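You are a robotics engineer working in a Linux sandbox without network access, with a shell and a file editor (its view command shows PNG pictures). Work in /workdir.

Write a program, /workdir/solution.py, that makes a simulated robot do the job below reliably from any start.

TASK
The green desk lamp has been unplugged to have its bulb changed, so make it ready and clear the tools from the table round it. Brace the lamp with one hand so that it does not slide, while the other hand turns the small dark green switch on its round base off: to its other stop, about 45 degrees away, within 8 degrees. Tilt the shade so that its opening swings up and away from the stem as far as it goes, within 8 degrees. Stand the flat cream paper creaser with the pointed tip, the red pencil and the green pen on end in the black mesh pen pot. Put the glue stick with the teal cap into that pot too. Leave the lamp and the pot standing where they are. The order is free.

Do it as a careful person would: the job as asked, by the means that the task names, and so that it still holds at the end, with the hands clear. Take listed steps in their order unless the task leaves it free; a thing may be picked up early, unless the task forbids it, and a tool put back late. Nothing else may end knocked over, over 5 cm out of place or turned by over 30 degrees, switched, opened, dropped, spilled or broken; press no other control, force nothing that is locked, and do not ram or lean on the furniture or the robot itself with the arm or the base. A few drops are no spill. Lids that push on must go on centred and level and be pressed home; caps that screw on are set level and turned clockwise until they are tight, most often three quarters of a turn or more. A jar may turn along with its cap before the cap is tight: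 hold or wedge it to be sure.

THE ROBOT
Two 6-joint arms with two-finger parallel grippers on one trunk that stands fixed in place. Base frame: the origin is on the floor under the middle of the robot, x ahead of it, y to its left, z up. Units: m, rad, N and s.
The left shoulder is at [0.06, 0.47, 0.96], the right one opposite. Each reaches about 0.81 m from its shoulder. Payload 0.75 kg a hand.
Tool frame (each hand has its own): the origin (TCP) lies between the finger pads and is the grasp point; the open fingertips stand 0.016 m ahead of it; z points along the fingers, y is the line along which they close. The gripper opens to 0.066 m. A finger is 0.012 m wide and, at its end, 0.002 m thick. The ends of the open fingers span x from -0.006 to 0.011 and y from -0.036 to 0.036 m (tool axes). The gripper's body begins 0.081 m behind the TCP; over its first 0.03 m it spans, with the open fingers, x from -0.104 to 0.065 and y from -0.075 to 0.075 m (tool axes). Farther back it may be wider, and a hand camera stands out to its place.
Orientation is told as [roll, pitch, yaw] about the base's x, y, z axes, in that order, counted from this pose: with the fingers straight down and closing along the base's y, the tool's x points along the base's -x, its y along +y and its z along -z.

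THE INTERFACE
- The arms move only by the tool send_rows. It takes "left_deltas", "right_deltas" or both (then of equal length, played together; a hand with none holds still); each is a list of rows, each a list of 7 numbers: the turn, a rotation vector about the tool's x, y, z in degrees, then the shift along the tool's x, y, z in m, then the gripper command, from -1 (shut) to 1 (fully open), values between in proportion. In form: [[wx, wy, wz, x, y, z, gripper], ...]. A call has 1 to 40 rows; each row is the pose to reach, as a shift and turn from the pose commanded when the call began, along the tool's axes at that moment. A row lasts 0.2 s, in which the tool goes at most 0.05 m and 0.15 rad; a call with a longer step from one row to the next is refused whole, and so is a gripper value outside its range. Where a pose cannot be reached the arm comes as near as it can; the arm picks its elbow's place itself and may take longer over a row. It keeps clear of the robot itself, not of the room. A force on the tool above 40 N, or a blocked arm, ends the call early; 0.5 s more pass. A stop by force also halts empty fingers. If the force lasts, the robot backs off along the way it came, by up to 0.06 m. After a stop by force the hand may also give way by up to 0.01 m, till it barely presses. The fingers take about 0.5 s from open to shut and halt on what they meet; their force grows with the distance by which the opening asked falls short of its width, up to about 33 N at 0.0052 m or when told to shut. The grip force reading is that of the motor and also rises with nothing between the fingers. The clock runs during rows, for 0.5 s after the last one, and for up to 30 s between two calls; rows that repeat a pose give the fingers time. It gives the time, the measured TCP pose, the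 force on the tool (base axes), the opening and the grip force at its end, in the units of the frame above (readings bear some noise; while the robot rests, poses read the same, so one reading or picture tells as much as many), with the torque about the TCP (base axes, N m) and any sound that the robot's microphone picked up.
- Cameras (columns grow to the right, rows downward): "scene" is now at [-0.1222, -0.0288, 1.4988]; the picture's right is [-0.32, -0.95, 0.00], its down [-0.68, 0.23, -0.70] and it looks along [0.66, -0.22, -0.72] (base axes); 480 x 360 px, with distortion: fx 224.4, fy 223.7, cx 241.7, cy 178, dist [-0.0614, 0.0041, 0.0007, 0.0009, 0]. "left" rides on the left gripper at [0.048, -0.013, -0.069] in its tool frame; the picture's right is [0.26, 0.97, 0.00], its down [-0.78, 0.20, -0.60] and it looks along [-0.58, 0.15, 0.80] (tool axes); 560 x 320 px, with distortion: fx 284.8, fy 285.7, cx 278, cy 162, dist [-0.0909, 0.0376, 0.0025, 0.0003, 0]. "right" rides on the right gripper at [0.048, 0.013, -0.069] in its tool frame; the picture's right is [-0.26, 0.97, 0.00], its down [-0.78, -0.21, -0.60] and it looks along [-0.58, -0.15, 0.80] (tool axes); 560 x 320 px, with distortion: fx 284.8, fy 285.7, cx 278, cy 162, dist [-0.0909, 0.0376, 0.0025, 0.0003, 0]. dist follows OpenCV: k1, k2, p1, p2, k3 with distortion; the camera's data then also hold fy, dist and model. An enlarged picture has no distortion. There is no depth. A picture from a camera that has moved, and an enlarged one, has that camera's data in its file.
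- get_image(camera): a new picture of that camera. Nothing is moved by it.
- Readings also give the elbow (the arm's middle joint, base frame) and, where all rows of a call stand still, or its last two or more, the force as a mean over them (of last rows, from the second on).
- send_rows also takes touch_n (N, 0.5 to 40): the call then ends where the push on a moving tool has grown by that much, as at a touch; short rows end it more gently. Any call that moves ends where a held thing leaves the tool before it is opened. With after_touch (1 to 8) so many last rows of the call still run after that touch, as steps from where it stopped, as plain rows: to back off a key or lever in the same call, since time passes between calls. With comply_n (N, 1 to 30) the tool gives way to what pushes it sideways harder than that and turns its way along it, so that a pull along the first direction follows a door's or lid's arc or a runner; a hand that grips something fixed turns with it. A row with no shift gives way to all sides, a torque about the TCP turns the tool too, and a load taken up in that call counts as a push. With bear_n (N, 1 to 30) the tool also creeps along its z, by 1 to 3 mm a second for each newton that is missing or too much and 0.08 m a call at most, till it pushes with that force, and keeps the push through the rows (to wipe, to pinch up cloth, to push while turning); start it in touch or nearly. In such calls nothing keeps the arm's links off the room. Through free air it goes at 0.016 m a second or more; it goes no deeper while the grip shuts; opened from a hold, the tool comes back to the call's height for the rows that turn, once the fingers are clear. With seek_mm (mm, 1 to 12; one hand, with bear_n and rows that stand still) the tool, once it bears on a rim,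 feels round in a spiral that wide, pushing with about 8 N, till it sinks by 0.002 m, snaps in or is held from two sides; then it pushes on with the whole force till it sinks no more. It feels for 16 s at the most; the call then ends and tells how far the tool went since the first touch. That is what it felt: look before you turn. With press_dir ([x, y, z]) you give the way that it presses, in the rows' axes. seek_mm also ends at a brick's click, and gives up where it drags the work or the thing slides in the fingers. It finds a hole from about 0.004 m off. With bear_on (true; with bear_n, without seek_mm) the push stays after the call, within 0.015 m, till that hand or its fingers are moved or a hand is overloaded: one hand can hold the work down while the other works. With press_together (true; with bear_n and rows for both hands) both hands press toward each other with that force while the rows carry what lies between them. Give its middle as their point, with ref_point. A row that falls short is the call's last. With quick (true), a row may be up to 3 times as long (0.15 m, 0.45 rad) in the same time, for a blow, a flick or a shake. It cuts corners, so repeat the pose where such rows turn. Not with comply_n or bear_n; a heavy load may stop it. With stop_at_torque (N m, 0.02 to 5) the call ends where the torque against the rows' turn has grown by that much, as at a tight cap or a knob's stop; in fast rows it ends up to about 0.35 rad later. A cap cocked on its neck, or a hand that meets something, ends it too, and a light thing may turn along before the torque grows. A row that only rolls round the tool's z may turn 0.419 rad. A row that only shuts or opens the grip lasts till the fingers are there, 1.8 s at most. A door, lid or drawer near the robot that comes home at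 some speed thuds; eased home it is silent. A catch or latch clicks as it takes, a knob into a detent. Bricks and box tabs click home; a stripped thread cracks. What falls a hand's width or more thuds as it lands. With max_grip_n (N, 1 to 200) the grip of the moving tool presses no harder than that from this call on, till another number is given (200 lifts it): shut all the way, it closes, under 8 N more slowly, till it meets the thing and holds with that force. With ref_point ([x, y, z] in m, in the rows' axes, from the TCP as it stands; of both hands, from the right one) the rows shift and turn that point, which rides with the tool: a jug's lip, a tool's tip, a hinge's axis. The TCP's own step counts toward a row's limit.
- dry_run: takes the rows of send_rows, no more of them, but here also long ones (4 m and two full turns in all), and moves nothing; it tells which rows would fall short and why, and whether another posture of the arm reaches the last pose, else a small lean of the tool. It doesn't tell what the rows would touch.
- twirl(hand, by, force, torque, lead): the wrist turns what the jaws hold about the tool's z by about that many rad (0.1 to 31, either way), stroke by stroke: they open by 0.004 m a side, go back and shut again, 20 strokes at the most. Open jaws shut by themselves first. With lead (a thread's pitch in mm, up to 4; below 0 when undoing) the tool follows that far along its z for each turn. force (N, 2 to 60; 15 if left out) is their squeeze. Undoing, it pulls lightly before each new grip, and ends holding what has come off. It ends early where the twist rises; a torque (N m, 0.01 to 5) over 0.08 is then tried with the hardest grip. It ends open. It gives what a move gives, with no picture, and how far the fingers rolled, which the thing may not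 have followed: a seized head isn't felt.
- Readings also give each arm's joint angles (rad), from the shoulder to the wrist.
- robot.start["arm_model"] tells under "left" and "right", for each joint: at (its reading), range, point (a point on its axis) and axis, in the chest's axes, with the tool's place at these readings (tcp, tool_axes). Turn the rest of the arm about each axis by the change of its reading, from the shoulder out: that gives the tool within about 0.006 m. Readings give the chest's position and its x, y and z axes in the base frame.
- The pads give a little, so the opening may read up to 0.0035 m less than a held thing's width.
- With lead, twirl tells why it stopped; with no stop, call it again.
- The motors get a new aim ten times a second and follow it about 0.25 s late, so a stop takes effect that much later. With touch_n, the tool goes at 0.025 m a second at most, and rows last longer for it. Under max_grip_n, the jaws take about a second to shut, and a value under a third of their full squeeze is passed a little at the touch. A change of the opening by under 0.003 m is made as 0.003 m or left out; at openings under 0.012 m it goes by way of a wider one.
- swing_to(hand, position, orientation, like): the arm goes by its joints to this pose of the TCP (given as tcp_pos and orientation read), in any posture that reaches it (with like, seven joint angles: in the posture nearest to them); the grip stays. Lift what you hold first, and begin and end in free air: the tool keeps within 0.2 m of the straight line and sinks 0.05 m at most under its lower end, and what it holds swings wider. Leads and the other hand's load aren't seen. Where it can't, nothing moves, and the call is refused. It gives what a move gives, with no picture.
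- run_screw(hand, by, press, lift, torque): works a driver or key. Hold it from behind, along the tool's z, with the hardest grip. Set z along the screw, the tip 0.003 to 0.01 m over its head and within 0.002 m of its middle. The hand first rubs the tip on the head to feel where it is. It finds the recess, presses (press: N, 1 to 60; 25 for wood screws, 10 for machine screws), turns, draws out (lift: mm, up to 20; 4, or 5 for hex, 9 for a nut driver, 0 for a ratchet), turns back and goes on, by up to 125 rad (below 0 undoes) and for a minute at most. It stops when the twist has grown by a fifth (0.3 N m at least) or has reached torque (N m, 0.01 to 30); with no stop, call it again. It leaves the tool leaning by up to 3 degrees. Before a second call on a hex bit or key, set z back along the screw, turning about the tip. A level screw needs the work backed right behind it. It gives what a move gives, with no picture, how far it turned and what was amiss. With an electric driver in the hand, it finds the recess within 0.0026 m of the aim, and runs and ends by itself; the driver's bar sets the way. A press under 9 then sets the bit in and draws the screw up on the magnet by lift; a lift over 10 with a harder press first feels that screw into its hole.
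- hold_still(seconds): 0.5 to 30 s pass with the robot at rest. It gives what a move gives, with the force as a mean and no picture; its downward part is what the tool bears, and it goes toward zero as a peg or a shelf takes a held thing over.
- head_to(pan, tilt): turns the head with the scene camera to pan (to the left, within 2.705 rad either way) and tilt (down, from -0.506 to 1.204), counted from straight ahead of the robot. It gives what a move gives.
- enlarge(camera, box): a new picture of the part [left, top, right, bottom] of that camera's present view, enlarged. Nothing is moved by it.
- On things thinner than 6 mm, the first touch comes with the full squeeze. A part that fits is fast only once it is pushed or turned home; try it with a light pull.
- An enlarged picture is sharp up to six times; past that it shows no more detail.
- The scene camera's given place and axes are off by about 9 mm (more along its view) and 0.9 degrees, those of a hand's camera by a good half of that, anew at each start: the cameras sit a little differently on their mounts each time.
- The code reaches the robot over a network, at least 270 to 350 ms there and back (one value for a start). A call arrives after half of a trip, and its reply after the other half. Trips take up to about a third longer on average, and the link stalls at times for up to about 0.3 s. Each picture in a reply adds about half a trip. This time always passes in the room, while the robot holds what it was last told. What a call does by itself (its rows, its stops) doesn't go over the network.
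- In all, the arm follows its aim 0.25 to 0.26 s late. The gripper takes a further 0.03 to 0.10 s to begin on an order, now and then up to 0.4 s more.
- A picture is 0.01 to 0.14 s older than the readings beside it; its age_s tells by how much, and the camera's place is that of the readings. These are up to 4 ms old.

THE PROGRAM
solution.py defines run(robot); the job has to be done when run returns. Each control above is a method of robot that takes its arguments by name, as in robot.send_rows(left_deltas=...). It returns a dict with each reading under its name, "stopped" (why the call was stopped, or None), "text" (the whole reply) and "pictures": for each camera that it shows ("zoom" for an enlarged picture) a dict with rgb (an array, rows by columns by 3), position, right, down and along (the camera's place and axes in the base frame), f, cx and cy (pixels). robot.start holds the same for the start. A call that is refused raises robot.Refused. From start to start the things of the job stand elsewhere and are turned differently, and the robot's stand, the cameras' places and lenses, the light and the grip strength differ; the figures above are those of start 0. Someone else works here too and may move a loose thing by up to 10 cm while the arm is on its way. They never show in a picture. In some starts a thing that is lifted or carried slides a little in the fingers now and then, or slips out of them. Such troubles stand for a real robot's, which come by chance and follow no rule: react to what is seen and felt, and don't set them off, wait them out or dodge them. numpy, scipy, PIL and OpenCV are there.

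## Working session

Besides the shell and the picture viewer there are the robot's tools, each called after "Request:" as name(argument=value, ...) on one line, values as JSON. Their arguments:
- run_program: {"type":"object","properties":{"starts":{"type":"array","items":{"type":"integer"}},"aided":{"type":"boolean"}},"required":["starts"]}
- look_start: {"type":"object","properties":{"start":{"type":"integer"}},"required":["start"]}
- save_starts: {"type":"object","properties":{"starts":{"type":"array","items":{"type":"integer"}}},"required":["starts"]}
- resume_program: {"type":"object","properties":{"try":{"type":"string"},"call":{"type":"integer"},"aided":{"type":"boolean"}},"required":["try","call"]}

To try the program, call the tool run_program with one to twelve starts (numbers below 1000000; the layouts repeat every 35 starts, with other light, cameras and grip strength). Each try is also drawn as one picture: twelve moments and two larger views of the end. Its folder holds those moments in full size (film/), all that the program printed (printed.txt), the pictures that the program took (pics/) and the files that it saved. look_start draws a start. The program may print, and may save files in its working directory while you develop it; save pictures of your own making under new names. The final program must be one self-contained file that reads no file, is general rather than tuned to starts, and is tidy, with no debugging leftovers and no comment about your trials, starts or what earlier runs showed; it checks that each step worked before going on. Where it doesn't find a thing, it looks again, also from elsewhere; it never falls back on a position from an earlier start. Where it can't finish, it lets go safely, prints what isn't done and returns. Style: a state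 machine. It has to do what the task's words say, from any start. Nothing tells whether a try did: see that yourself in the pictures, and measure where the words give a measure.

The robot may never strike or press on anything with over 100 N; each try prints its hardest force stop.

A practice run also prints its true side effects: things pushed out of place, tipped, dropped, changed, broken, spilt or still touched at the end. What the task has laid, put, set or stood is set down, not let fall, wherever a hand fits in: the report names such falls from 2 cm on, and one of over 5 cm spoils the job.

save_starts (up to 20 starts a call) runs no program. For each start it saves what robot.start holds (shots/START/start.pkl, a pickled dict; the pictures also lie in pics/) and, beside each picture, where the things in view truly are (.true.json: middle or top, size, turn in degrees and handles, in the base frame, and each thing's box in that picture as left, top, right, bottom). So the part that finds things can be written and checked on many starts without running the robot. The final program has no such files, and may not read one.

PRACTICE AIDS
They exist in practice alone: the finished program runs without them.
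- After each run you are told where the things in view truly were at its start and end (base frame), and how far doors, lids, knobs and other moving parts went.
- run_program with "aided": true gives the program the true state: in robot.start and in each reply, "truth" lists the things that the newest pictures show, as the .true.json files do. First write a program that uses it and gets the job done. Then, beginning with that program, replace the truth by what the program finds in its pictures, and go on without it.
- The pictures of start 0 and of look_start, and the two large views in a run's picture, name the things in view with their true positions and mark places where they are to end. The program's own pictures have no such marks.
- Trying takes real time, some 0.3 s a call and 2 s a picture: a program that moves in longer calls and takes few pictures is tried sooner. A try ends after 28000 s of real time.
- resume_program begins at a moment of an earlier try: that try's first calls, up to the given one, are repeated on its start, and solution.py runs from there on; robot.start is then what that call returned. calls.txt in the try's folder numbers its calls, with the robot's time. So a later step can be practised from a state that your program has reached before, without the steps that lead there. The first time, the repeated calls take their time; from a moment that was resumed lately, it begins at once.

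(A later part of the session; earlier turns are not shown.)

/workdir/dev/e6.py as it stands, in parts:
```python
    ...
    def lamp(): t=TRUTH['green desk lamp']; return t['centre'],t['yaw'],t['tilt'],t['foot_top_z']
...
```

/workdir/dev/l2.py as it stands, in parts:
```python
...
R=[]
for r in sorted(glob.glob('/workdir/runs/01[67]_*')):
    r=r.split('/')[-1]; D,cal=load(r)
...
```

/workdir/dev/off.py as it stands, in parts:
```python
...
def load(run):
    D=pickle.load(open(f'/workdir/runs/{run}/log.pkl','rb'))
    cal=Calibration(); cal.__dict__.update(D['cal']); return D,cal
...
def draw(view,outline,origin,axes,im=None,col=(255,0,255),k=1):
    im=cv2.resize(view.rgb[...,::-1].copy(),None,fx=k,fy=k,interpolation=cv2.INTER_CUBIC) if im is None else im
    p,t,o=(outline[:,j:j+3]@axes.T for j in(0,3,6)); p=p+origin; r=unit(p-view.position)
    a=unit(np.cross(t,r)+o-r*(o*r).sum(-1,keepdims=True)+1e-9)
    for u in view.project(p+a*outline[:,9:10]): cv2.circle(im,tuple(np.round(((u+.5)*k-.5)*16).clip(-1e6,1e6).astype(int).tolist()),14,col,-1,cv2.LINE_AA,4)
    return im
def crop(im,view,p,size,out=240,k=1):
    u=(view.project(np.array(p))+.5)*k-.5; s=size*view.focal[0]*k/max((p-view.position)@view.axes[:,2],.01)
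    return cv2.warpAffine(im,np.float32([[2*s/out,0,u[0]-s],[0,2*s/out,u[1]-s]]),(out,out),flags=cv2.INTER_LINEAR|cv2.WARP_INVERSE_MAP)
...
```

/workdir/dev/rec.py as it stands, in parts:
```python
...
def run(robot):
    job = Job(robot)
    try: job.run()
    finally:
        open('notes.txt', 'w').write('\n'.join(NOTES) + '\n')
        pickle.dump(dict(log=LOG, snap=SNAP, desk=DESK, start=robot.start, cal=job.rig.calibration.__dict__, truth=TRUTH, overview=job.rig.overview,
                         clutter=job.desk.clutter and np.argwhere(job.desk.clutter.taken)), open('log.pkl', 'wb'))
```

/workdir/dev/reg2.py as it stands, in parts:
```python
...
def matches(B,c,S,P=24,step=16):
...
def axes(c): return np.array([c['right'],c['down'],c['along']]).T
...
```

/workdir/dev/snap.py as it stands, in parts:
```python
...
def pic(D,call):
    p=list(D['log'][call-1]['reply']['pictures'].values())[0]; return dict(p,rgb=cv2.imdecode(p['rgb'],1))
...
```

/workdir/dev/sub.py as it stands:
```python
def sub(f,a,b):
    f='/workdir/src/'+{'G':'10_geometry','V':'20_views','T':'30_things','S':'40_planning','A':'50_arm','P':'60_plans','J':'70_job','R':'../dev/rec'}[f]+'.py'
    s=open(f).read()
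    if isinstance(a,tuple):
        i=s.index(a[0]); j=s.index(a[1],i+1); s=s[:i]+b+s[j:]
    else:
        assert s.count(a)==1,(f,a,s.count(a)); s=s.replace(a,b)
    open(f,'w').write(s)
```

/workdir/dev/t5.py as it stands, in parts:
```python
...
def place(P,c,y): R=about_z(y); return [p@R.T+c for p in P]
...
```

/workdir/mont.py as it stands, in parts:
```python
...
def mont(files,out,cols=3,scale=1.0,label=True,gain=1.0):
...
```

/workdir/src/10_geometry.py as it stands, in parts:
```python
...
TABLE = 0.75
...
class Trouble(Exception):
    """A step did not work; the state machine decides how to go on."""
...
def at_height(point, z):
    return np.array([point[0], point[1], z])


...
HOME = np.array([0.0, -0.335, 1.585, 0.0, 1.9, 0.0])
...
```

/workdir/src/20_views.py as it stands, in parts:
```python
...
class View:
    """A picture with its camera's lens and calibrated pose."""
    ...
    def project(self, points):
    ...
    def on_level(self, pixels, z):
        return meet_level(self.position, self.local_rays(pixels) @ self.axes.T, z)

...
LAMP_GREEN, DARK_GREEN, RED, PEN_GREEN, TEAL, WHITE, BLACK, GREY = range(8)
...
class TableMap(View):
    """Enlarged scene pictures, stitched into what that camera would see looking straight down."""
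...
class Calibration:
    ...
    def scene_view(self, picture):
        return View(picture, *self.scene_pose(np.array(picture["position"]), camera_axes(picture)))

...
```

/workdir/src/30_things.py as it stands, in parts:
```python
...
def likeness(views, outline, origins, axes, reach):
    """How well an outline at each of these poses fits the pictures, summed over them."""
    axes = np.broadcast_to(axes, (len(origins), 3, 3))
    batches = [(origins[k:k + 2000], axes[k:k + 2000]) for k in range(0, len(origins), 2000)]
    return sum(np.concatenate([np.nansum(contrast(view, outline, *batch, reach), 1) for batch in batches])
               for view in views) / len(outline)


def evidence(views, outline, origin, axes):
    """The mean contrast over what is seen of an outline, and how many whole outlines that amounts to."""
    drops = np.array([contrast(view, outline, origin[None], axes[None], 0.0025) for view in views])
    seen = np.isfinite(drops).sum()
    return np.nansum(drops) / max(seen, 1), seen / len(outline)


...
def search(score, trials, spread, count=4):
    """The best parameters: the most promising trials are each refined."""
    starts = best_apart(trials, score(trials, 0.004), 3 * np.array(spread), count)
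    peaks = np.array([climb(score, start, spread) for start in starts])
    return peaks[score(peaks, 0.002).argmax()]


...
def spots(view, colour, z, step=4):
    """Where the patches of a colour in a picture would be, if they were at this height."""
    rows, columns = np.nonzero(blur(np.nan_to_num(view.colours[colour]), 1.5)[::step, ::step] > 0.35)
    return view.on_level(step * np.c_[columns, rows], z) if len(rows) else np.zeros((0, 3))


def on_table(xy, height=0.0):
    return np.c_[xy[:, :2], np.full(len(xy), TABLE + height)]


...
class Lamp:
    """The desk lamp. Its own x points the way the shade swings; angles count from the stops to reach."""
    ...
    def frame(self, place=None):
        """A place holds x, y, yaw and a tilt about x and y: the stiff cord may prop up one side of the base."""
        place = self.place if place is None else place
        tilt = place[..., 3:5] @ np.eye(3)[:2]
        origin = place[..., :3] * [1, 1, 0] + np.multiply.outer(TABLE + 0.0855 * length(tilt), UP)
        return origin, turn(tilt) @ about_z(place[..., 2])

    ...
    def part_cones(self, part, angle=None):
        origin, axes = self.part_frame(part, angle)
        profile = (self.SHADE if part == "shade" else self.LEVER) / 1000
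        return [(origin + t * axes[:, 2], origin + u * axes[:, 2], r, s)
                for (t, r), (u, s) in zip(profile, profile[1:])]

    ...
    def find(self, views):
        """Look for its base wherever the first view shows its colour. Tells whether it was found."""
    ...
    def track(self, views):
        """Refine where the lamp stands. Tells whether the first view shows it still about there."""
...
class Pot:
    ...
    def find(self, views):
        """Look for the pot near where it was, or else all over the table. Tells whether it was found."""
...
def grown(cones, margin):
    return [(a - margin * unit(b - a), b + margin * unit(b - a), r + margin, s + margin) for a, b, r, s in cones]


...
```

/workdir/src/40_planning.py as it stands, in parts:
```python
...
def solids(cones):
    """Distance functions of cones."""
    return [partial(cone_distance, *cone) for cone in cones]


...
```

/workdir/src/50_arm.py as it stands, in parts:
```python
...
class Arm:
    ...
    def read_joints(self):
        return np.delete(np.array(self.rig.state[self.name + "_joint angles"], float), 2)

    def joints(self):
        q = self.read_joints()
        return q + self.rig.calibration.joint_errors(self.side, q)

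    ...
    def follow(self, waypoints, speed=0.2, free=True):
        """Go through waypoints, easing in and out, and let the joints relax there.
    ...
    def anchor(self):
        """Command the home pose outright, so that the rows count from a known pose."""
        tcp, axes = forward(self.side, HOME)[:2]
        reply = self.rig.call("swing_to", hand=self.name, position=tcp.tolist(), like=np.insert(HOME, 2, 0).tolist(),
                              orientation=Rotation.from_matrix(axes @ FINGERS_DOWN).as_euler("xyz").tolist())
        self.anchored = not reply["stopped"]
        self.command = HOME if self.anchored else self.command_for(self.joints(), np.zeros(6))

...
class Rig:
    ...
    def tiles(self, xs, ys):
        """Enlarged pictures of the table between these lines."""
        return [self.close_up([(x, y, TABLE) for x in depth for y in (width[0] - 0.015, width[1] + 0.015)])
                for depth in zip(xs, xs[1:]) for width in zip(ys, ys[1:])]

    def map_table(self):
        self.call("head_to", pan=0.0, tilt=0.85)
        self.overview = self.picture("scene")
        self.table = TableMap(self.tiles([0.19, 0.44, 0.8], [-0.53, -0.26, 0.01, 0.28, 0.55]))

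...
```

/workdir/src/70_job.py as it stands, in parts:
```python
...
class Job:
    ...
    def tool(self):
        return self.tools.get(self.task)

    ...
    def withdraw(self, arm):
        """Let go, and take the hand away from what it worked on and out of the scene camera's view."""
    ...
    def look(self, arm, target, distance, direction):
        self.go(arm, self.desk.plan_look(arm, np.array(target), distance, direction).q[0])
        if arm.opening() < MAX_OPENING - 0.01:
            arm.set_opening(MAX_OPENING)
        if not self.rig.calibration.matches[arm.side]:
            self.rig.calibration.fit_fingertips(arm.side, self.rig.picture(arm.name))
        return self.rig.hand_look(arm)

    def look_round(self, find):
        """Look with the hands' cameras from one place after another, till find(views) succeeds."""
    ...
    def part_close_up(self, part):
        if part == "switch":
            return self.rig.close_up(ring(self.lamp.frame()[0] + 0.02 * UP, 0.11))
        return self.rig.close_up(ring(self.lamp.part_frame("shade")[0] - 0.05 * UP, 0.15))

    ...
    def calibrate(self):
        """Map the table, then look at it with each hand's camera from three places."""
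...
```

```bash
cd /workdir/dev && cat > c1.py <<'E'
from snap import *
import os
for r in sorted(os.listdir('/workdir/runs')):
    if not os.path.exists(f'/workdir/runs/{r}/log.pkl') or int(r[:3])<14: continue
    try: D,cal=load(r)
    except Exception as e: continue
    ds=[s for s in D['desk'] if s['state']=='choose']
    if not ds or ds[0]['call']>70: continue
    s=ds[0]; base=at_height(s['lamp'][0][:2],TABLE)
    cal.state=D['log'][s['call']-1]['cal'][0]
    px=cal.scene_view(D['overview']).project(base)
    out=[];last=None
    for k,e in enumerate(D['log'][:s['call']]):
        st=e['cal'][0]
        if last is None or np.abs(st[:6]-last[:6]).max()>1e-4:
            cal.state=st; p=cal.scene_view(D['overview']).on_level([px],TABLE)[0]; out.append(f"{k}:{np.round((p-base)[:2]*1000).astype(int).tolist()}".replace(' ',''))
        last=st
    print(r,' '.join(out))
E
python3 c1.py
```

```text
014_start10 0:[-1,0] 20:[-1,-5] 22:[-3,-4] 25:[-3,-3] 30:[0,-1] 32:[0,0] 34:[0,0]
014_start12 0:[-25,-8] 20:[-14,-1] 23:[-4,-8] 26:[-4,-8] 30:[1,-2] 32:[-1,-1] 34:[0,0]
014_start14 0:[13,12] 20:[8,3] 23:[5,3] 26:[4,4] 30:[0,2] 32:[0,0] 35:[0,0]
014_start16 0:[4,12] 20:[11,12] 22:[9,9] 25:[8,11] 30:[2,3] 33:[1,2] 35:[0,0]
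014_start17 0:[-3,-6] 20:[4,-9] 22:[2,-4] 25:[1,-1] 29:[3,0] 31:[0,-1] 33:[0,0]
014_start18 0:[21,-20] 25:[7,-19] 29:[3,0] 31:[1,4] 35:[0,2] 40:[0,0] 42:[0,0] 45:[0,0]
014_start20 0:[-19,15] 20:[-11,3] 22:[-8,3] 24:[-6,0] 28:[0,1] 30:[0,1] 34:[0,0]
015_start13 0:[1,-15] 20:[5,3] 22:[1,3] 24:[2,2] 28:[1,1] 30:[0,0] 34:[0,0]
015_start19 0:[-16,12] 20:[-1,2] 22:[1,5] 24:[1,6] 28:[1,3] 30:[1,2] 33:[0,0]
015_start21 0:[7,-7] 20:[5,4] 22:[-1,2] 25:[-1,1] 30:[2,2] 32:[0,1] 34:[0,0]
015_start24 0:[-21,28] 20:[-7,1] 22:[3,0] 25:[3,1] 30:[1,1] 32:[0,0] 34:[0,0]
015_start34 0:[-2,4] 20:[-3,0] 22:[1,-1] 24:[-1,1] 28:[1,2] 30:[1,1] 33:[0,0]
015_start8 0:[4,1] 20:[13,14] 22:[13,13] 26:[14,13] 31:[3,4] 33:[0,1] 36:[0,0]
015_start9 0:[2,-7] 20:[5,9] 22:[7,8] 24:[7,9] 28:[1,2] 30:[1,1] 33:[0,0]
016_start22 0:[34,-1] 20:[13,9] 22:[10,7] 24:[10,6] 28:[1,0] 30:[0,1] 33:[0,0]
016_start23 0:[-28,0] 20:[-2,-4] 22:[-1,-4] 25:[-1,-3] 30:[1,-1] 32:[1,0] 34:[0,0]
016_start24 0:[-22,27] 20:[-7,0] 22:[3,0] 25:[2,0] 30:[1,0] 32:[0,-1] 34:[0,0]
016_start25 0:[-6,-10] 20:[-10,5] 22:[-5,-1] 25:[-5,-2] 30:[-4,-2] 32:[0,0] 35:[0,0]
016_start28 0:[4,6] 20:[-1,-2] 22:[2,-3] 24:[2,-3] 28:[2,-2] 30:[0,-1] 33:[0,0]
016_start29 0:[14,-14] 20:[-3,-4] 22:[-4,-3] 25:[-4,-2] 30:[0,1] 32:[1,1] 35:[0,0]
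016_start31 0:[4,-8] 20:[-9,-4] 22:[-7,-8] 25:[-7,-7] 30:[1,-1] 32:[0,-1] 34:[0,0]
016_start32 0:[9,8] 20:[-8,0] 22:[-4,-4] 25:[-4,-4] 30:[0,0] 32:[1,0] 36:[0,0]
016_start33 0:[12,16] 20:[4,5] 22:[3,5] 25:[4,6] 30:[-1,1] 32:[0,1] 34:[0,0]
017_start11 0:[9,-21] 20:[1,4] 22:[4,3] 25:[4,5] 30:[0,2] 32:[1,2] 35:[0,0]
017_start15 0:[13,6] 20:[-3,-3] 22:[-3,-3] 24:[-5,-3] 28:[-1,0] 30:[-1,-1] 32:[0,0]
017_start26 0:[33,-7] 27:[13,3] 29:[8,3] 32:[8,3] 37:[2,0] 39:[0,0] 42:[0,0]
017_start27 0:[28,5] 20:[-2,2] 22:[4,2] 25:[4,3] 30:[1,1] 32:[0,0] 35:[0,0]
017_start31 0:[4,-8] 20:[-11,-4] 22:[-8,-8] 25:[-7,-7] 30:[1,-2] 32:[0,-1] 34:[0,0]
017_start32 0:[9,8] 20:[-6,0] 22:[-5,-4] 25:[-4,-4] 30:[0,0] 32:[1,0] 36:[0,0]
019_start105 0:[37,2] 27:[1,-2] 29:[1,-1] 32:[0,0] 37:[0,0] 39:[1,-1] 42:[0,0]
019_start106 0:[30,0] 24:[3,-4] 26:[1,-3] 29:[1,-2] 34:[2,0] 36:[-1,-2] 38:[0,0]
019_start111 0:[-1,9] 20:[-3,-5] 22:[-1,-2] 25:[-1,-1] 30:[0,0] 32:[0,0] 34:[0,0]
019_start112 0:[15,-11] 20:[2,1] 22:[-2,2] 25:[-2,2] 30:[-1,1] 32:[-1,0] 35:[0,0]
```

```bash
cd /workdir/dev && head -12 ../runs/019_start105/notes.txt; head -12 ../runs/019_start106/notes.txt; cat > c2.py <<'E'
from snap import *
ims=[]
for r in sys.argv[1:]:
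    D,cal=load(r)
    zs=[k+1 for k,e in enumerate(D['log']) if e['control']=='enlarge']
    print(r,zs[:20])
    c0=[s for s in D['desk'] if s['state']=='choose'][0]
    for st in (D['log'][0]['cal'][0],D['log'][c0['call']-1]['cal'][0]):
        cal.state=st
        T=TableMap([cal.scene_view(pic(D,c)) for c in zs[8:10]])
        L=Lamp()
        centres = spots(T, LAMP_GREEN, TABLE + 0.02, 6)
        centre = search(lambda xy, reach: likeness([T], L.BASE, on_table(xy), np.eye(3), 2 * reach), centres[:, :2], [0.004] * 2, 1)
        print(centre,evidence([T], L.BASE, at_height(centre, TABLE), np.eye(3)),c0['lamp'][0],st[:6])
        ims.append(crop(draw(T,L.BASE,at_height(centre, TABLE), np.eye(3)),T,at_height(centre, TABLE),.2,400))
mont(ims,'/workdir/v/a.png',4)
E
rm -f ../v/a.png; python3 c2.py 019_start105 019_start106 017_start26 014_start18
```

```text
#0 == calibrate None t0 cpu0 mb87
#1     l [300,470,1158] miss [0,0,0] F4 n2
#3     r [300,-470,1158] miss [0,0,0] F1 n2
#17     l [338,511,1213] miss [4,1,-3] F2 n2
#19   look 1 False [0,0,0]
#20     l [375,258,1219] miss [-1,-1,1] F3 n2
#22   look 1 False [0,0,0]
#23     l [300,470,1156] miss [0,0,-2] F3 n2
#23   pot True [466,146,750] [0.149 1.   ] T[440,140,799] y108 t0
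#24   measure shade False 36.00 0.10
#24   table glue stick c0.89 s1.00 [441,-12,798] [0. 0. 1.]  T[411,-14,798] y170 t0
#24   inpot glue stick c0.07 s1.00 [460,151,801] [ 0.2   0.03 -0.98]  T[411,-14,798] y170 t0
#0 == calibrate None t0 cpu0 mb87
#1     l [300,472,1156] miss [-1,2,-1] F6 n2
#3     r [301,-470,1157] miss [0,0,-1] F5 n2
#17     l [337,510,1211] miss [3,0,-4] F8 n2
#19   look 1 False [0,0,0]
#20     l [299,468,1156] miss [-1,-2,-1] F2 n2
#20   pot True [396,284,750] [0.221 1.   ] T[372,276,799] y96 t0
#21   measure shade True 42.85 0.00
#21   table glue stick c0.88 s1.00 [357,-13,798] [ 0. -0.  1.]  T[332,-14,798] y167 t0
#21   inpot glue stick c0.05 s1.00 [376,270,802] [-0.01 -0.03 -1.  ]  T[332,-14,798] y167 t0
#21   table pen c0.90 s1.00 [384,94,755] [-0.99 -0.14  0.  ]  T[358,92,755] y-172 t0
#21   inpot pen c0.18 s1.00 [390,275,813] [ 0.54  0.17 -0.82]  T[358,92,755] y-172 t0
019_start105 [7, 8, 9, 10, 11, 12, 13, 14, 15, 16, 24, 45, 46, 47, 51, 58, 62, 69, 78, 79]
[ 0.566 -0.032] (np.float64(0.2786333799362183), np.float64(1.0)) [ 0.525 -0.03   3.163 -0.004  0.005] [0. 0. 0. 0. 0. 0.]
[ 0.525 -0.029] (np.float64(0.5311413764953613), np.float64(1.0)) [ 0.525 -0.03   3.163 -0.004  0.005] [ 0.     0.017  0.008 -0.01   0.003  0.005]
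019_start106 [7, 8, 9, 10, 11, 12, 13, 14, 15, 16, 21, 40, 41, 42, 47, 54, 58, 63, 71, 72]
[ 0.498 -0.044] (np.float64(0.2935760498046875), np.float64(1.0)) [ 0.466 -0.043  1.739 -0.005 -0.01 ] [0. 0. 0. 0. 0. 0.]
[ 0.467 -0.042] (np.float64(0.535705280303955), np.float64(1.0)) [ 0.466 -0.043  1.739 -0.005 -0.01 ] [-0.004  0.011  0.002 -0.013  0.005 -0.001]
017_start26 [7, 8, 9, 10, 11, 12, 13, 14, 15, 16, 24, 44, 45, 46, 50, 57, 63, 64, 65, 66]
[ 0.597 -0.145] (np.float64(0.2808540344238281), np.float64(1.0)) [ 0.562 -0.137 -1.275 -0.006  0.004] [0. 0. 0. 0. 0. 0.]
[ 0.562 -0.136] (np.float64(0.5766778945922851), np.float64(1.0)) [ 0.562 -0.137 -1.275 -0.006  0.004] [-0.003  0.008  0.007 -0.014 -0.     0.015]
014_start18 [7, 8, 9, 10, 11, 12, 13, 14, 15, 16, 27, 48, 49, 50, 55, 63, 67, 72, 80, 81]
[0.504 0.007] (np.float64(0.27580196857452394), np.float64(1.0)) [ 0.482  0.026 -3.126] [0. 0. 0. 0. 0. 0.]
[0.482 0.026] (np.float64(0.5779160499572754), np.float64(1.0)) [ 0.482  0.026 -3.126] [-0.007  0.003  0.008 -0.014 -0.014 -0.001]
```

View /workdir/v/a.png

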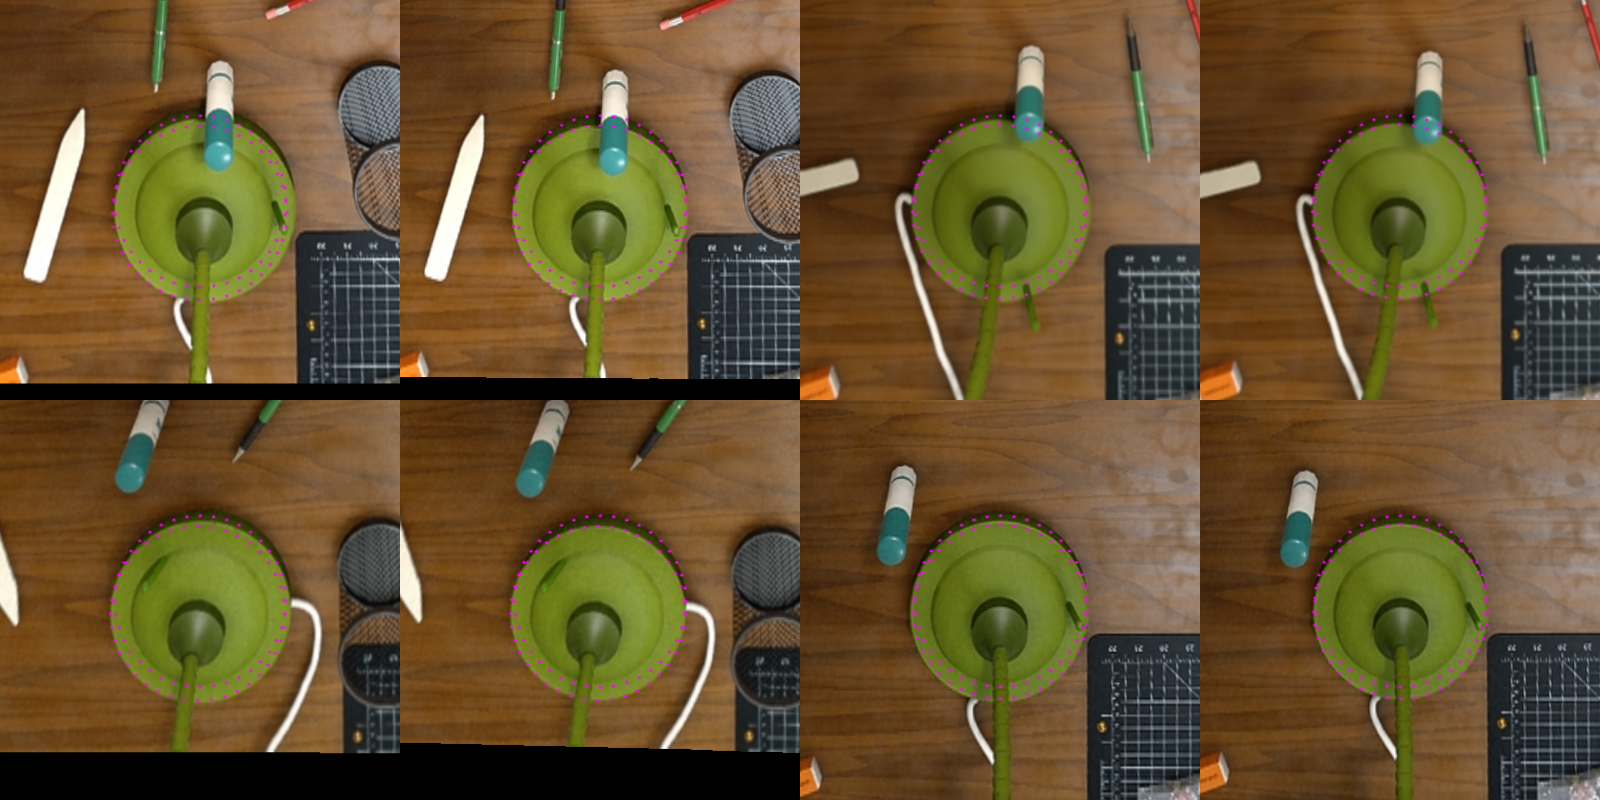

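```bash
cd /workdir/runs/018_start105 && ls; ls pics | grep png | tr '\n' ' ' | cut -c1-1800; echo; sed -n '14,125p' calls.txt | cut -c1-60 | awk '{printf "%s | ", $0} NR%4==0{print ""}' | cut -c1-260; cat printed.txt; cat /workdir/mont.py
```

```text
calls.txt
film
film.png
pics
printed.txt
solution.py
000_left.png 000_right.png 000_scene.png 007_scene.png 008_zoom.png 009_zoom.png 010_zoom.png 011_zoom.png 012_zoom.png 013_zoom.png 014_zoom.png 015_zoom.png 016_zoom.png 018_zoom.png 021_left.png 022_left.png 025_left.png 026_left.png 029_zoom.png 032_left.png 033_left.png 036_left.png 039_left.png 043_right.png 044_right.png 048_right.png 052_right.png 056_zoom.png 057_zoom.png 058_zoom.png 065_left.png 066_zoom.png 076_left.png 077_zoom.png 081_left.png 082_zoom.png 086_left.png 087_zoom.png 094_left.png 096_zoom.png 097_zoom.png 098_zoom.png 099_zoom.png 100_zoom.png 105_right.png 106_zoom.png 113_left.png 114_zoom.png 127_left.png 130_zoom.png 135_zoom.png 136_zoom.png 137_zoom.png 138_zoom.png 142_left.png 143_zoom.png 148_right.png 149_zoom.png 165_zoom.png 166_zoom.png 167_zoom.png 168_zoom.png 171_left.png 172_zoom.png 182_right.png 183_zoom.png 193_right.png 196_zoom.png 203_right.png 205_zoom.png 206_zoom.png 207_zoom.png 208_zoom.png 209_zoom.png 214_left.png 215_zoom.png 223_left.png 224_zoom.png 228_left.png 229_zoom.png 234_left.png 235_zoom.png 242_left.png 244_zoom.png 245_zoom.png 246_zoom.png 247_zoom.png 248_zoom.png 252_right.png 253_zoom.png 258_right.png 259_zoom.png 263_right.png 264_zoom.png 270_zoom.png 271_zoom.png 272_zoom.png 273_zoom.png 278_left.png 279_zoom.png 287_left.png 288_zoom.png 292_left.png 293_zoom.png 298_left.png 299_zoom.png 305_left.png 307_zoom.png 308_zoom.png 309_zoom.png 310_zoom.png 312_zoom.png 315_left.png 316_zoom.png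 324_left.png 325_zoom.png 329_left.png 330_zoom.png 335_left.png 336_zoom.png 342_left.png 344_zoom.png 345_zoom.png 346_zoom.png 347_zoom.png 348_zoom.png 

14 11.4 s enlarge | 15 12.5 s enlarge | 16 13.0 s enlarge | 17 19.5 s send_rows | 
18 19.8 s get_image | 19 21.0 s get_image | 20 30.8 s send_rows | 21 31.1 s get_image | 
22 32.3 s get_image | 23 42.4 s send_rows | 24 43.7 s enlarge | 25 50.6 s send_rows | 
26 50.9 s get_image | 27 52.2 s get_image | 28 60.7 s send_rows | 29 61.0 s get_image | 
30 67.9 s send_rows | 31 68.2 s get_image | 32 74.5 s send_rows | 33 78.4 s send_rows | 
34 78.7 s get_image | 35 79.9 s get_image | 36 88.4 s send_rows | 37 88.7 s get_image | 
38 98.8 s send_rows | 39 103.4 s send_rows | 40 103.7 s get_image | 41 113.4 s send_rows | 
42 114.4 s send_rows | 43 114.7 s enlarge | 44 115.2 s enlarge | 45 131.8 s enlarge | 
46 145.1 s send_rows | 47 154.1 s send_rows | 48 158.1 s send_rows | 49 158.4 s get_image | 
50 159.2 s enlarge | 51 162.4 s send_rows | 52 164.2 s send_rows | 53 166.0 s send_rows | 
54 168.3 s send_rows | 55 170.1 s send_rows | 56 173.4 s send_rows | 57 176.2 s send_rows | 
58 176.5 s get_image | 59 177.3 s enlarge | 60 189.1 s send_rows | 61 193.7 s send_rows | 
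62 194.0 s get_image | 63 195.0 s enlarge | 64 198.6 s send_rows | 65 203.4 s send_rows | 
66 203.8 s get_image | 67 204.6 s enlarge | 68 207.7 s send_rows | 69 210.5 s send_rows | 
70 213.2 s send_rows | 71 216.7 s send_rows | 72 218.5 s send_rows | 73 218.8 s get_image | 
74 224.8 s send_rows | 75 225.1 s enlarge | 76 225.6 s enlarge | 77 226.2 s enlarge | 
78 227.6 s enlarge | 79 228.3 s enlarge | 80 233.0 s send_rows | 81 241.3 s send_rows | 
82 241.6 s get_image | 83 242.2 s enlarge | 84 247.3 s send_rows | 85 249.1 s send_rows | 
86 250.9 s send_rows | 87 253.0 s send_rows | 88 259.6 s send_rows | 89 260.0 s get_image | 
90 261.0 s enlarge | 91 264.8 s send_rows | 92 266.6 s send_rows | 93 268.5 s send_rows | 
94 270.3 s send_rows | 95 274.4 s send_rows | 96 277.2 s send_rows | 97 279.4 s send_rows | 
98 281.9 s send_rows | 99 283.7 s send_rows | 100 285.7 s send_rows | 101 288.8 s send_rows | 
102 289.1 s get_image | 103 296.1 s send_rows | 104 296.4 s enlarge | 105 298.6 s send_rows | 
106 302.8 s send_rows | 107 311.1 s send_rows | 108 311.4 s enlarge | 109 311.9 s enlarge | 
110 312.6 s enlarge | 111 314.0 s enlarge | 112 320.8 s send_rows | 113 328.9 s send_rows | 
114 329.2 s get_image | 115 329.9 s enlarge | 116 334.4 s send_rows | 117 336.2 s send_rows | 
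118 338.0 s send_rows | 119 345.7 s send_rows | 120 346.0 s get_image | 121 346.7 s enlarge | 
122 351.2 s send_rows | 123 355.4 s send_rows | 124 359.3 s send_rows | 125 362.8 s send_rows | 
Setback in push: the right arm was stopped: stopped in row 14 (right hand): the arm was blocked; the commanded pose is now the measured one.
The job is done.
import cv2,numpy as np,sys,os
def mont(files,out,cols=3,scale=1.0,label=True,gain=1.0):
    ims=[]
    for f in files:
        im=cv2.imread(f) if isinstance(f,str) else f.copy()
        if gain!=1: im=np.clip(255*(im/255.)**(1/gain),0,255).astype(np.uint8)
        if scale!=1: im=cv2.resize(im,None,fx=scale,fy=scale,interpolation=cv2.INTER_AREA if scale<1 else cv2.INTER_CUBIC)
        if label and isinstance(f,str): cv2.putText(im,os.path.basename(f)[:-4],(3,14),0,0.5,(0,255,255),1)
        ims.append(im)
    h=max(i.shape[0] for i in ims); w=max(i.shape[1] for i in ims)
    rows=(len(ims)+cols-1)//cols
    o=np.zeros((rows*h,cols*w,3),np.uint8)
    for k,i in enumerate(ims): o[k//cols*h:k//cols*h+i.shape[0],k%cols*w:k%cols*w+i.shape[1]]=i
    cv2.imwrite(out,o)
if __name__=='__main__':
    mont(sys.argv[4:],sys.argv[1],int(sys.argv[2]),float(sys.argv[3]),gain=float(os.environ.get('G',1)))
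```

```bash
cd /workdir/runs/018_start105/pics && rm -f /workdir/v/a.png; G=1.4 python3 /workdir/mont.py /workdir/v/a.png 4 0.6 106_zoom.png 114_zoom.png 130_zoom.png 135_zoom.png 136_zoom.png 137_zoom.png 138_zoom.png 143_zoom.png 105_right.png 113_left.png 127_left.png 142_left.png; python3 -c "
import cv2; print(cv2.imread('/workdir/v/a.png').shape)"
```

```text
(645, 1344, 3)
```

View /workdir/v/a.png

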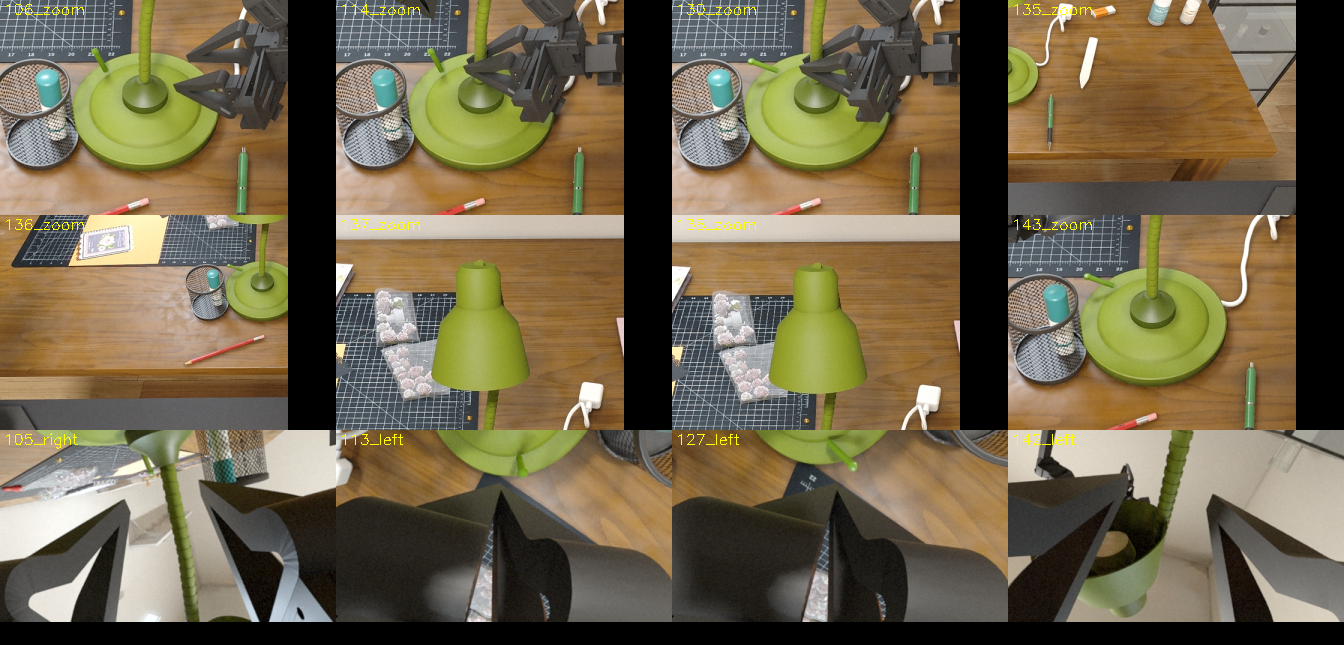

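```bash
cd /workdir/runs/018_start105/pics && rm -f /workdir/v/a.png; G=1.4 python3 /workdir/mont.py /workdir/v/a.png 4 0.7 016_zoom.png 029_zoom.png 058_zoom.png 138_zoom.png 149_zoom.png 148_right.png 165_zoom.png 166_zoom.png 167_zoom.png 168_zoom.png 171_left.png 172_zoom.png; sed -n '119,150p' ../calls.txt | tr '\n' '|'; ls ../film
```

```text
119 345.7 s send_rows|120 346.0 s get_image|121 346.7 s enlarge|122 351.2 s send_rows|123 355.4 s send_rows|124 359.3 s send_rows|125 362.8 s send_rows|126 364.6 s hold_still|127 366.4 s send_rows|128 369.7 s send_rows|129 377.8 s send_rows|130 380.0 s send_rows|131 383.6 s send_rows|132 391.5 s send_rows|133 392.6 s swing_to|134 392.9 s enlarge|135 393.4 s enlarge|136 394.1 s enlarge|137 395.8 s enlarge|138 403.4 s send_rows|139 411.5 s send_rows|140 411.8 s get_image|141 412.5 s enlarge|142 417.1 s send_rows|143 419.0 s send_rows|144 420.8 s send_rows|145 422.6 s send_rows|146 424.5 s send_rows|147 426.1 s send_rows|148 434.8 s send_rows|149 435.1 s get_image|150 435.8 s enlarge|00_0s.png
01_19s.png
02_61s.png
03_99s.png
04_154s.png
05_203s.png
06_260s.png
07_329s.png
08_413s.png
09_553s.png
10_692s.png
11_861s.png
```

View /workdir/v/a.png

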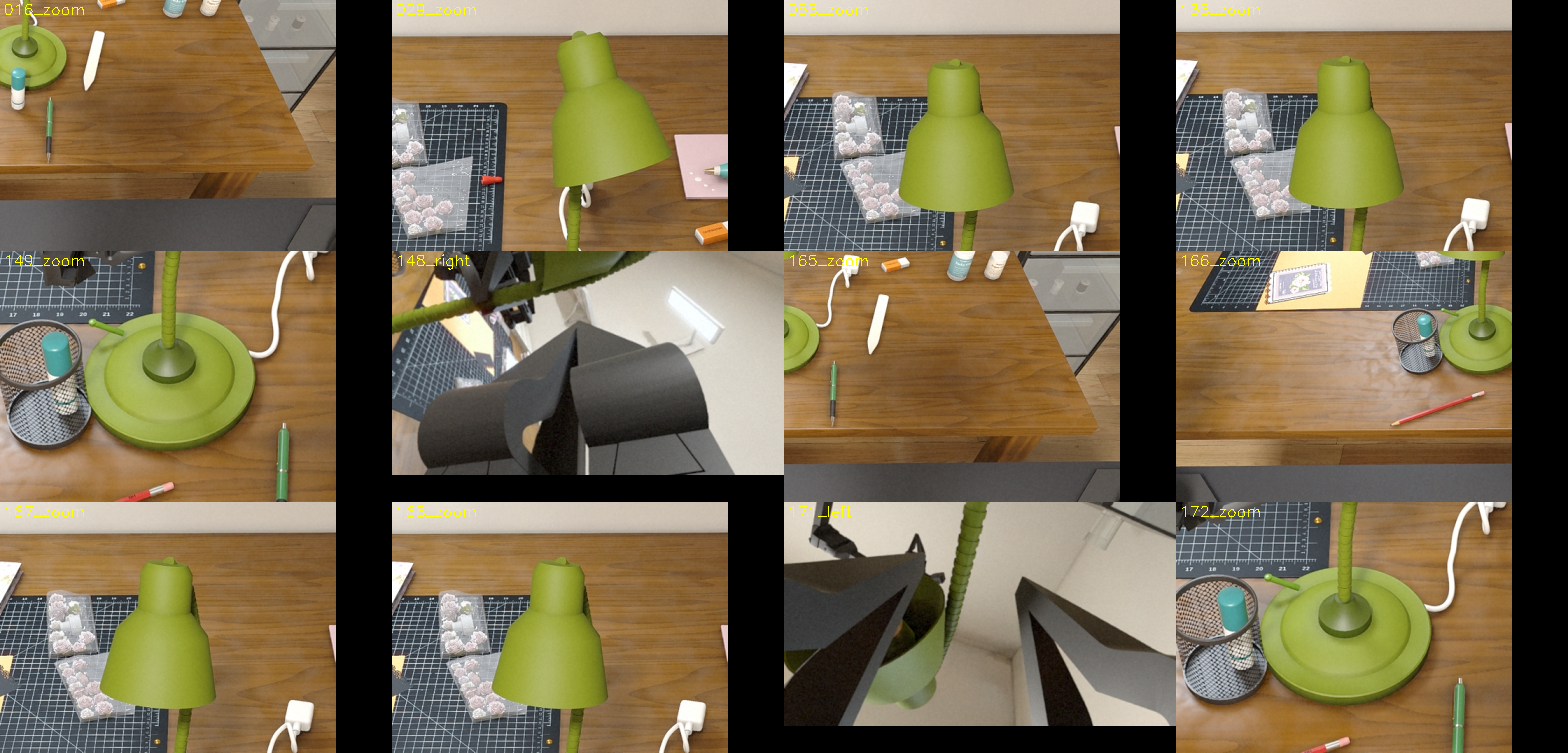

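```bash
cd /workdir/dev && cat > ed1.py <<'E'
from sub import sub
sub('T','''def evidence(views, outline, origin, axes):''','''def evidence(views, outline, origin, axes, reach=0.0025):''')
sub('T','''origin[None], axes[None], 0.0025) for view in views])''','''origin[None], axes[None], reach) for view in views])''')
sub('T','''        if evidence(views[:1], self.BASE, at_height(centre, TABLE), np.eye(3))[0] < 0.3:''','''        if evidence(views[:1], self.BASE, at_height(centre, TABLE), np.eye(3), 0.008)[0] < 0.4:''')
sub('P','''        If alone, the other arm will be out of the way. Till the clutter is known, all things get a wide berth.
''','''        If alone, the other arm will be out of the way. Till the clutter is known, all things get a wide berth,
        and a wider one till the cameras are calibrated.
''')
sub('P','''        obstacles = solids(cones if self.clutter else grown(cones, 0.025)) + [self.pot.wall_distance, platform_distance]
''','''        if not self.clutter:
            cones = grown(cones, 0.025 if all(self.rig.calibration.matches.values()) else 0.07)
        obstacles = solids(cones) + [self.pot.wall_distance, platform_distance]
''')
sub('J',('    def survey(self,','        if not self.pot.find([table]):'),'''    def fresh_table(self):
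        self.desk.table = TableMap(self.rig.tiles([0.17, 0.72], [-0.5, 0.0, 0.5]))
        return self.desk.table

    def find_lamp(self, views):
        views = views + [self.rig.calibration.scene_view(self.rig.overview)]
        if not self.lamp.find(views) and not self.look_round(lambda more: self.lamp.find(more + views)):
            raise Trouble("the lamp is not to be seen")

    def survey(self, hand_views=(), pot_view=None):
        """Find the lamp, the pot and the tools again, those in the pot only if there is a view into it."""
        table, stood = self.fresh_table(), self.pot.centre
        if not (self.desk.clutter and self.lamp.track([table, self.part_close_up("shade")])):
            self.find_lamp([table, *hand_views])
''')
sub('J',('    def calibrate(self):','        views = [View(view.picture'),'''    def calibrate(self):
        """Map the table and match each hand's pictures with it: one from afar, then two from near the lamp."""
        calibration, looks = self.rig.calibration, []
        for arm in self.arms:
            arm.follow([arm.joints(), HOME], free=False)
            arm.anchor()
        self.rig.map_table()
        for near in (False, True):
            self.find_lamp([self.fresh_table()])
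            x, y, _ = self.lamp.frame()[0]
            for arm in self.arms:
                side = arm.side
                aims = [((x, y + 0.07 * side), (-0.1, -0.8 * side)), ((x - 0.07, y + 0.05 * side), (0.7, -0.2 * side))]
                for target, slant in aims if near else [((0.36, 0.32 * side), (0.15, 0))]:
                    view = self.look(arm, (*target, TABLE), 0.3, (*slant, -1))
                    looks.append((view, side, arm.read_joints(), calibration.play[side]))
                self.withdraw(arm)
        if not all(calibration.matches.values()):
            raise Trouble("a hand's pictures don't match the table")
''')
sub('J','''        for tool in self.desk.tools:
            tool.place = None
        self.survey(views)
''','''        self.survey(views)
''')
E
python3 ed1.py && sed -n '/def fresh_table/,/def survey_with_pot/p;/def calibrate/,/def review/p' ../src/70_job.py; cat > c3.py <<'E'
from snap import *
import os
for r in sorted(os.listdir('/workdir/runs')):
    if not os.path.exists(f'/workdir/runs/{r}/log.pkl') or int(r[:3])<14: continue
    D,cal=load(r)
    zs=[k+1 for k,e in enumerate(D['log']) if e['control']=='enlarge']
    ds=[s for s in D['desk'] if s['state']=='choose']
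    if not ds or ds[0]['call']>70: continue
    c0=ds[0]; cal.state=D['log'][0]['cal'][0]
    T=TableMap([cal.scene_view(pic(D,c)) for c in zs[8:10]])
    L=Lamp(); ok=L.find([T,cal.scene_view(D['overview'])])
    F=Lamp(); F.place=np.r_[c0['lamp'][0],0,0][:5]
    tip=lambda L:L.part_cones('shade')[-1][1]
    print(r,ok,'ev%.2f'%evidence([T], L.BASE, at_height(L.place, TABLE), np.eye(3),0.008)[0],'base',((L.place-F.place)[:2]*1000).round(),'yaw',np.degrees((L.place[2]-F.place[2]+np.pi)%(2*np.pi)-np.pi).round(),'tilt',np.degrees(L.place[3:]-F.place[3:]).round(1),'shade',((tip(L)-tip(F))*1000).round(),flush=True)
E
python3 c3.py
```

```text
    def fresh_table(self):
        self.desk.table = TableMap(self.rig.tiles([0.17, 0.72], [-0.5, 0.0, 0.5]))
        return self.desk.table

    def find_lamp(self, views):
        views = views + [self.rig.calibration.scene_view(self.rig.overview)]
        if not self.lamp.find(views) and not self.look_round(lambda more: self.lamp.find(more + views)):
            raise Trouble("the lamp is not to be seen")

    def survey(self, hand_views=(), pot_view=None):
        """Find the lamp, the pot and the tools again, those in the pot only if there is a view into it."""
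        table, stood = self.fresh_table(), self.pot.centre
        if not (self.desk.clutter and self.lamp.track([table, self.part_close_up("shade")])):
            self.find_lamp([table, *hand_views])
        if not self.pot.find([table]):
            self.pot.found = False
            if not self.pot.find([table]) and not self.look_round(self.pot.find):
                raise Trouble("the pot is not to be seen")
        self.lamp.measure("shade", [self.part_close_up("shade")])
        pot_views = [self.pot_close_up(), pot_view] if pot_view else []
        for tool in self.desk.tools:
            if tool.place == "pot" and not pot_view:
                tool.centre = tool.centre + self.pot.centre - stood
            elif not self.locate(tool, [table] + pot_views[1:] * (tool.place != "table"), pot_views) and hand_views:
                self.locate(tool, hand_views)

    def survey_with_pot(self):
    def calibrate(self):
        """Map the table and match each hand's pictures with it: one from afar, then two from near the lamp."""
        calibration, looks = self.rig.calibration, []
        for arm in self.arms:
            arm.follow([arm.joints(), HOME], free=False)
            arm.anchor()
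        self.rig.map_table()
        for near in (False, True):
            self.find_lamp([self.fresh_table()])
            x, y, _ = self.lamp.frame()[0]
            for arm in self.arms:
                side = arm.side
                aims = [((x, y + 0.07 * side), (-0.1, -0.8 * side)), ((x - 0.07, y + 0.05 * side), (0.7, -0.2 * side))]
                for target, slant in aims if near else [((0.36, 0.32 * side), (0.15, 0))]:
                    view = self.look(arm, (*target, TABLE), 0.3, (*slant, -1))
                    looks.append((view, side, arm.read_joints(), calibration.play[side]))
                self.withdraw(arm)
        if not all(calibration.matches.values()):
            raise Trouble("a hand's pictures don't match the table")
        views = [View(view.picture, *calibration.hand_pose(side, q, play=play), view.clear)
                 for view, side, q, play in looks]
        self.survey(views)
        self.desk.note_surroundings(views)
        return self.choose

    def review(self):
014_start10 True ev0.80 base [-2. -2.] yaw 2.0 tilt [-1.4 -0.5] shade [-5.  4.  1.]
014_start12 True ev0.88 base [-26.  -8.] yaw -4.0 tilt [0.1 0.2] shade [-28. -11.   0.]
014_start14 True ev0.79 base [12. 10.] yaw -1.0 tilt [-0.4 -1.4] shade [ 4. 11.  3.]
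014_start16 True ev0.83 base [ 4. 13.] yaw 3.0 tilt [-0.1 -1.2] shade [-5. 12.  1.]
014_start17 True ev0.80 base [-2. -5.] yaw -0.0 tilt [-0.3 -0.9] shade [-6. -4.  1.]
014_start18 True ev0.79 base [ 18. -21.] yaw 0.0 tilt [-0.8 -0.5] shade [ 16. -18.   1.]
014_start20 True ev0.84 base [-20.  15.] yaw -2.0 tilt [ 1.  -0.1] shade [-21.  12.   1.]
015_start13 True ev0.82 base [  1. -14.] yaw -1.0 tilt [-1.  -0.4] shade [-2. -8.  2.]
015_start19 True ev0.91 base [-15.  12.] yaw 2.0 tilt [-0.3 -0. ] shade [-13.  12.   1.]
015_start21 True ev0.76 base [ 7. -7.] yaw 2.0 tilt [-0.4  0.4] shade [ 8. -3.  0.]
015_start24 True ev0.84 base [-24.  28.] yaw 51.0 tilt [-2.1  1. ] shade [-73.  47.   1.]
015_start34 True ev0.76 base [-3.  4.] yaw 4.0 tilt [-0.6 -0.8] shade [-5.  3.  1.]
015_start8 True ev0.76 base [ 3. -1.] yaw 1.0 tilt [-0.3 -0.8] shade [-2.  0.  0.]
015_start9 True ev0.81 base [ 1. -7.] yaw 3.0 tilt [-0.3 -0.7] shade [-0. -9.  1.]
016_start22 True ev0.72 base [37. -1.] yaw 0.0 tilt [ 0.3 -1.5] shade [30. -2. -0.]
016_start23 True ev0.94 base [-27.   0.] yaw -1.0 tilt [0.2 0.9] shade [-21.   0.  -0.]
016_start24 True ev0.84 base [-20.  28.] yaw 3.0 tilt [0.9 0.4] shade [-22.  22.   0.]
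016_start25 True ev0.83 base [ -6. -10.] yaw -1.0 tilt [-0.4  0. ] shade [-6. -7.  1.]
016_start28 True ev0.78 base [3. 6.] yaw 3.0 tilt [-0.3 -0.2] shade [4. 4. 0.]
016_start29 True ev0.76 base [ 14. -13.] yaw 4.0 tilt [ 0.5 -0.5] shade [ 14. -20.  -0.]
016_start31 True ev0.84 base [ 5. -7.] yaw -1.0 tilt [-0.3 -0.3] shade [ 4. -5.  0.]
016_start32 True ev0.84 base [9. 8.] yaw -0.0 tilt [ 0.4 -0.2] shade [ 8.  6. -0.]
016_start33 True ev0.75 base [14. 16.] yaw -0.0 tilt [-0.1 -1.8] shade [ 6. 17.  0.]
017_start11 True ev0.86 base [  8. -21.] yaw 0.0 tilt [-0.5 -0.2] shade [  7. -18.   0.]
017_start15 True ev0.69 base [13.  7.] yaw -3.0 tilt [ 1.2 -4.9] shade [-10.  -1.   8.]
017_start26 True ev0.75 base [30. -7.] yaw 1.0 tilt [-1.3 -2.3] shade [19.  1.  6.]
017_start27 True ev0.69 base [26.  5.] yaw 5.0 tilt [-0.6 -1.1] shade [23.  4.  1.]
017_start31 True ev0.84 base [ 4. -7.] yaw -1.0 tilt [-0.2 -0.3] shade [ 4. -6.  0.]
017_start32 True ev0.84 base [9. 8.] yaw 0.0 tilt [0.3 0. ] shade [ 9.  6. -0.]
019_start105 True ev0.59 base [38. -2.] yaw 73.0 tilt [ 0.1 -1. ] shade [102. -31.   0.]
019_start106 True ev0.71 base [31. -2.] yaw 3.0 tilt [-0.1 -0.5] shade [26. -4.  0.]
019_start111 True ev0.83 base [-1.  9.] yaw -1.0 tilt [ 0.7 -0.4] shade [-3.  6.  1.]
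019_start112 True ev0.76 base [ 14. -11.] yaw 0.0 tilt [-1.  -0.6] shade [11. -6.  1.]
```

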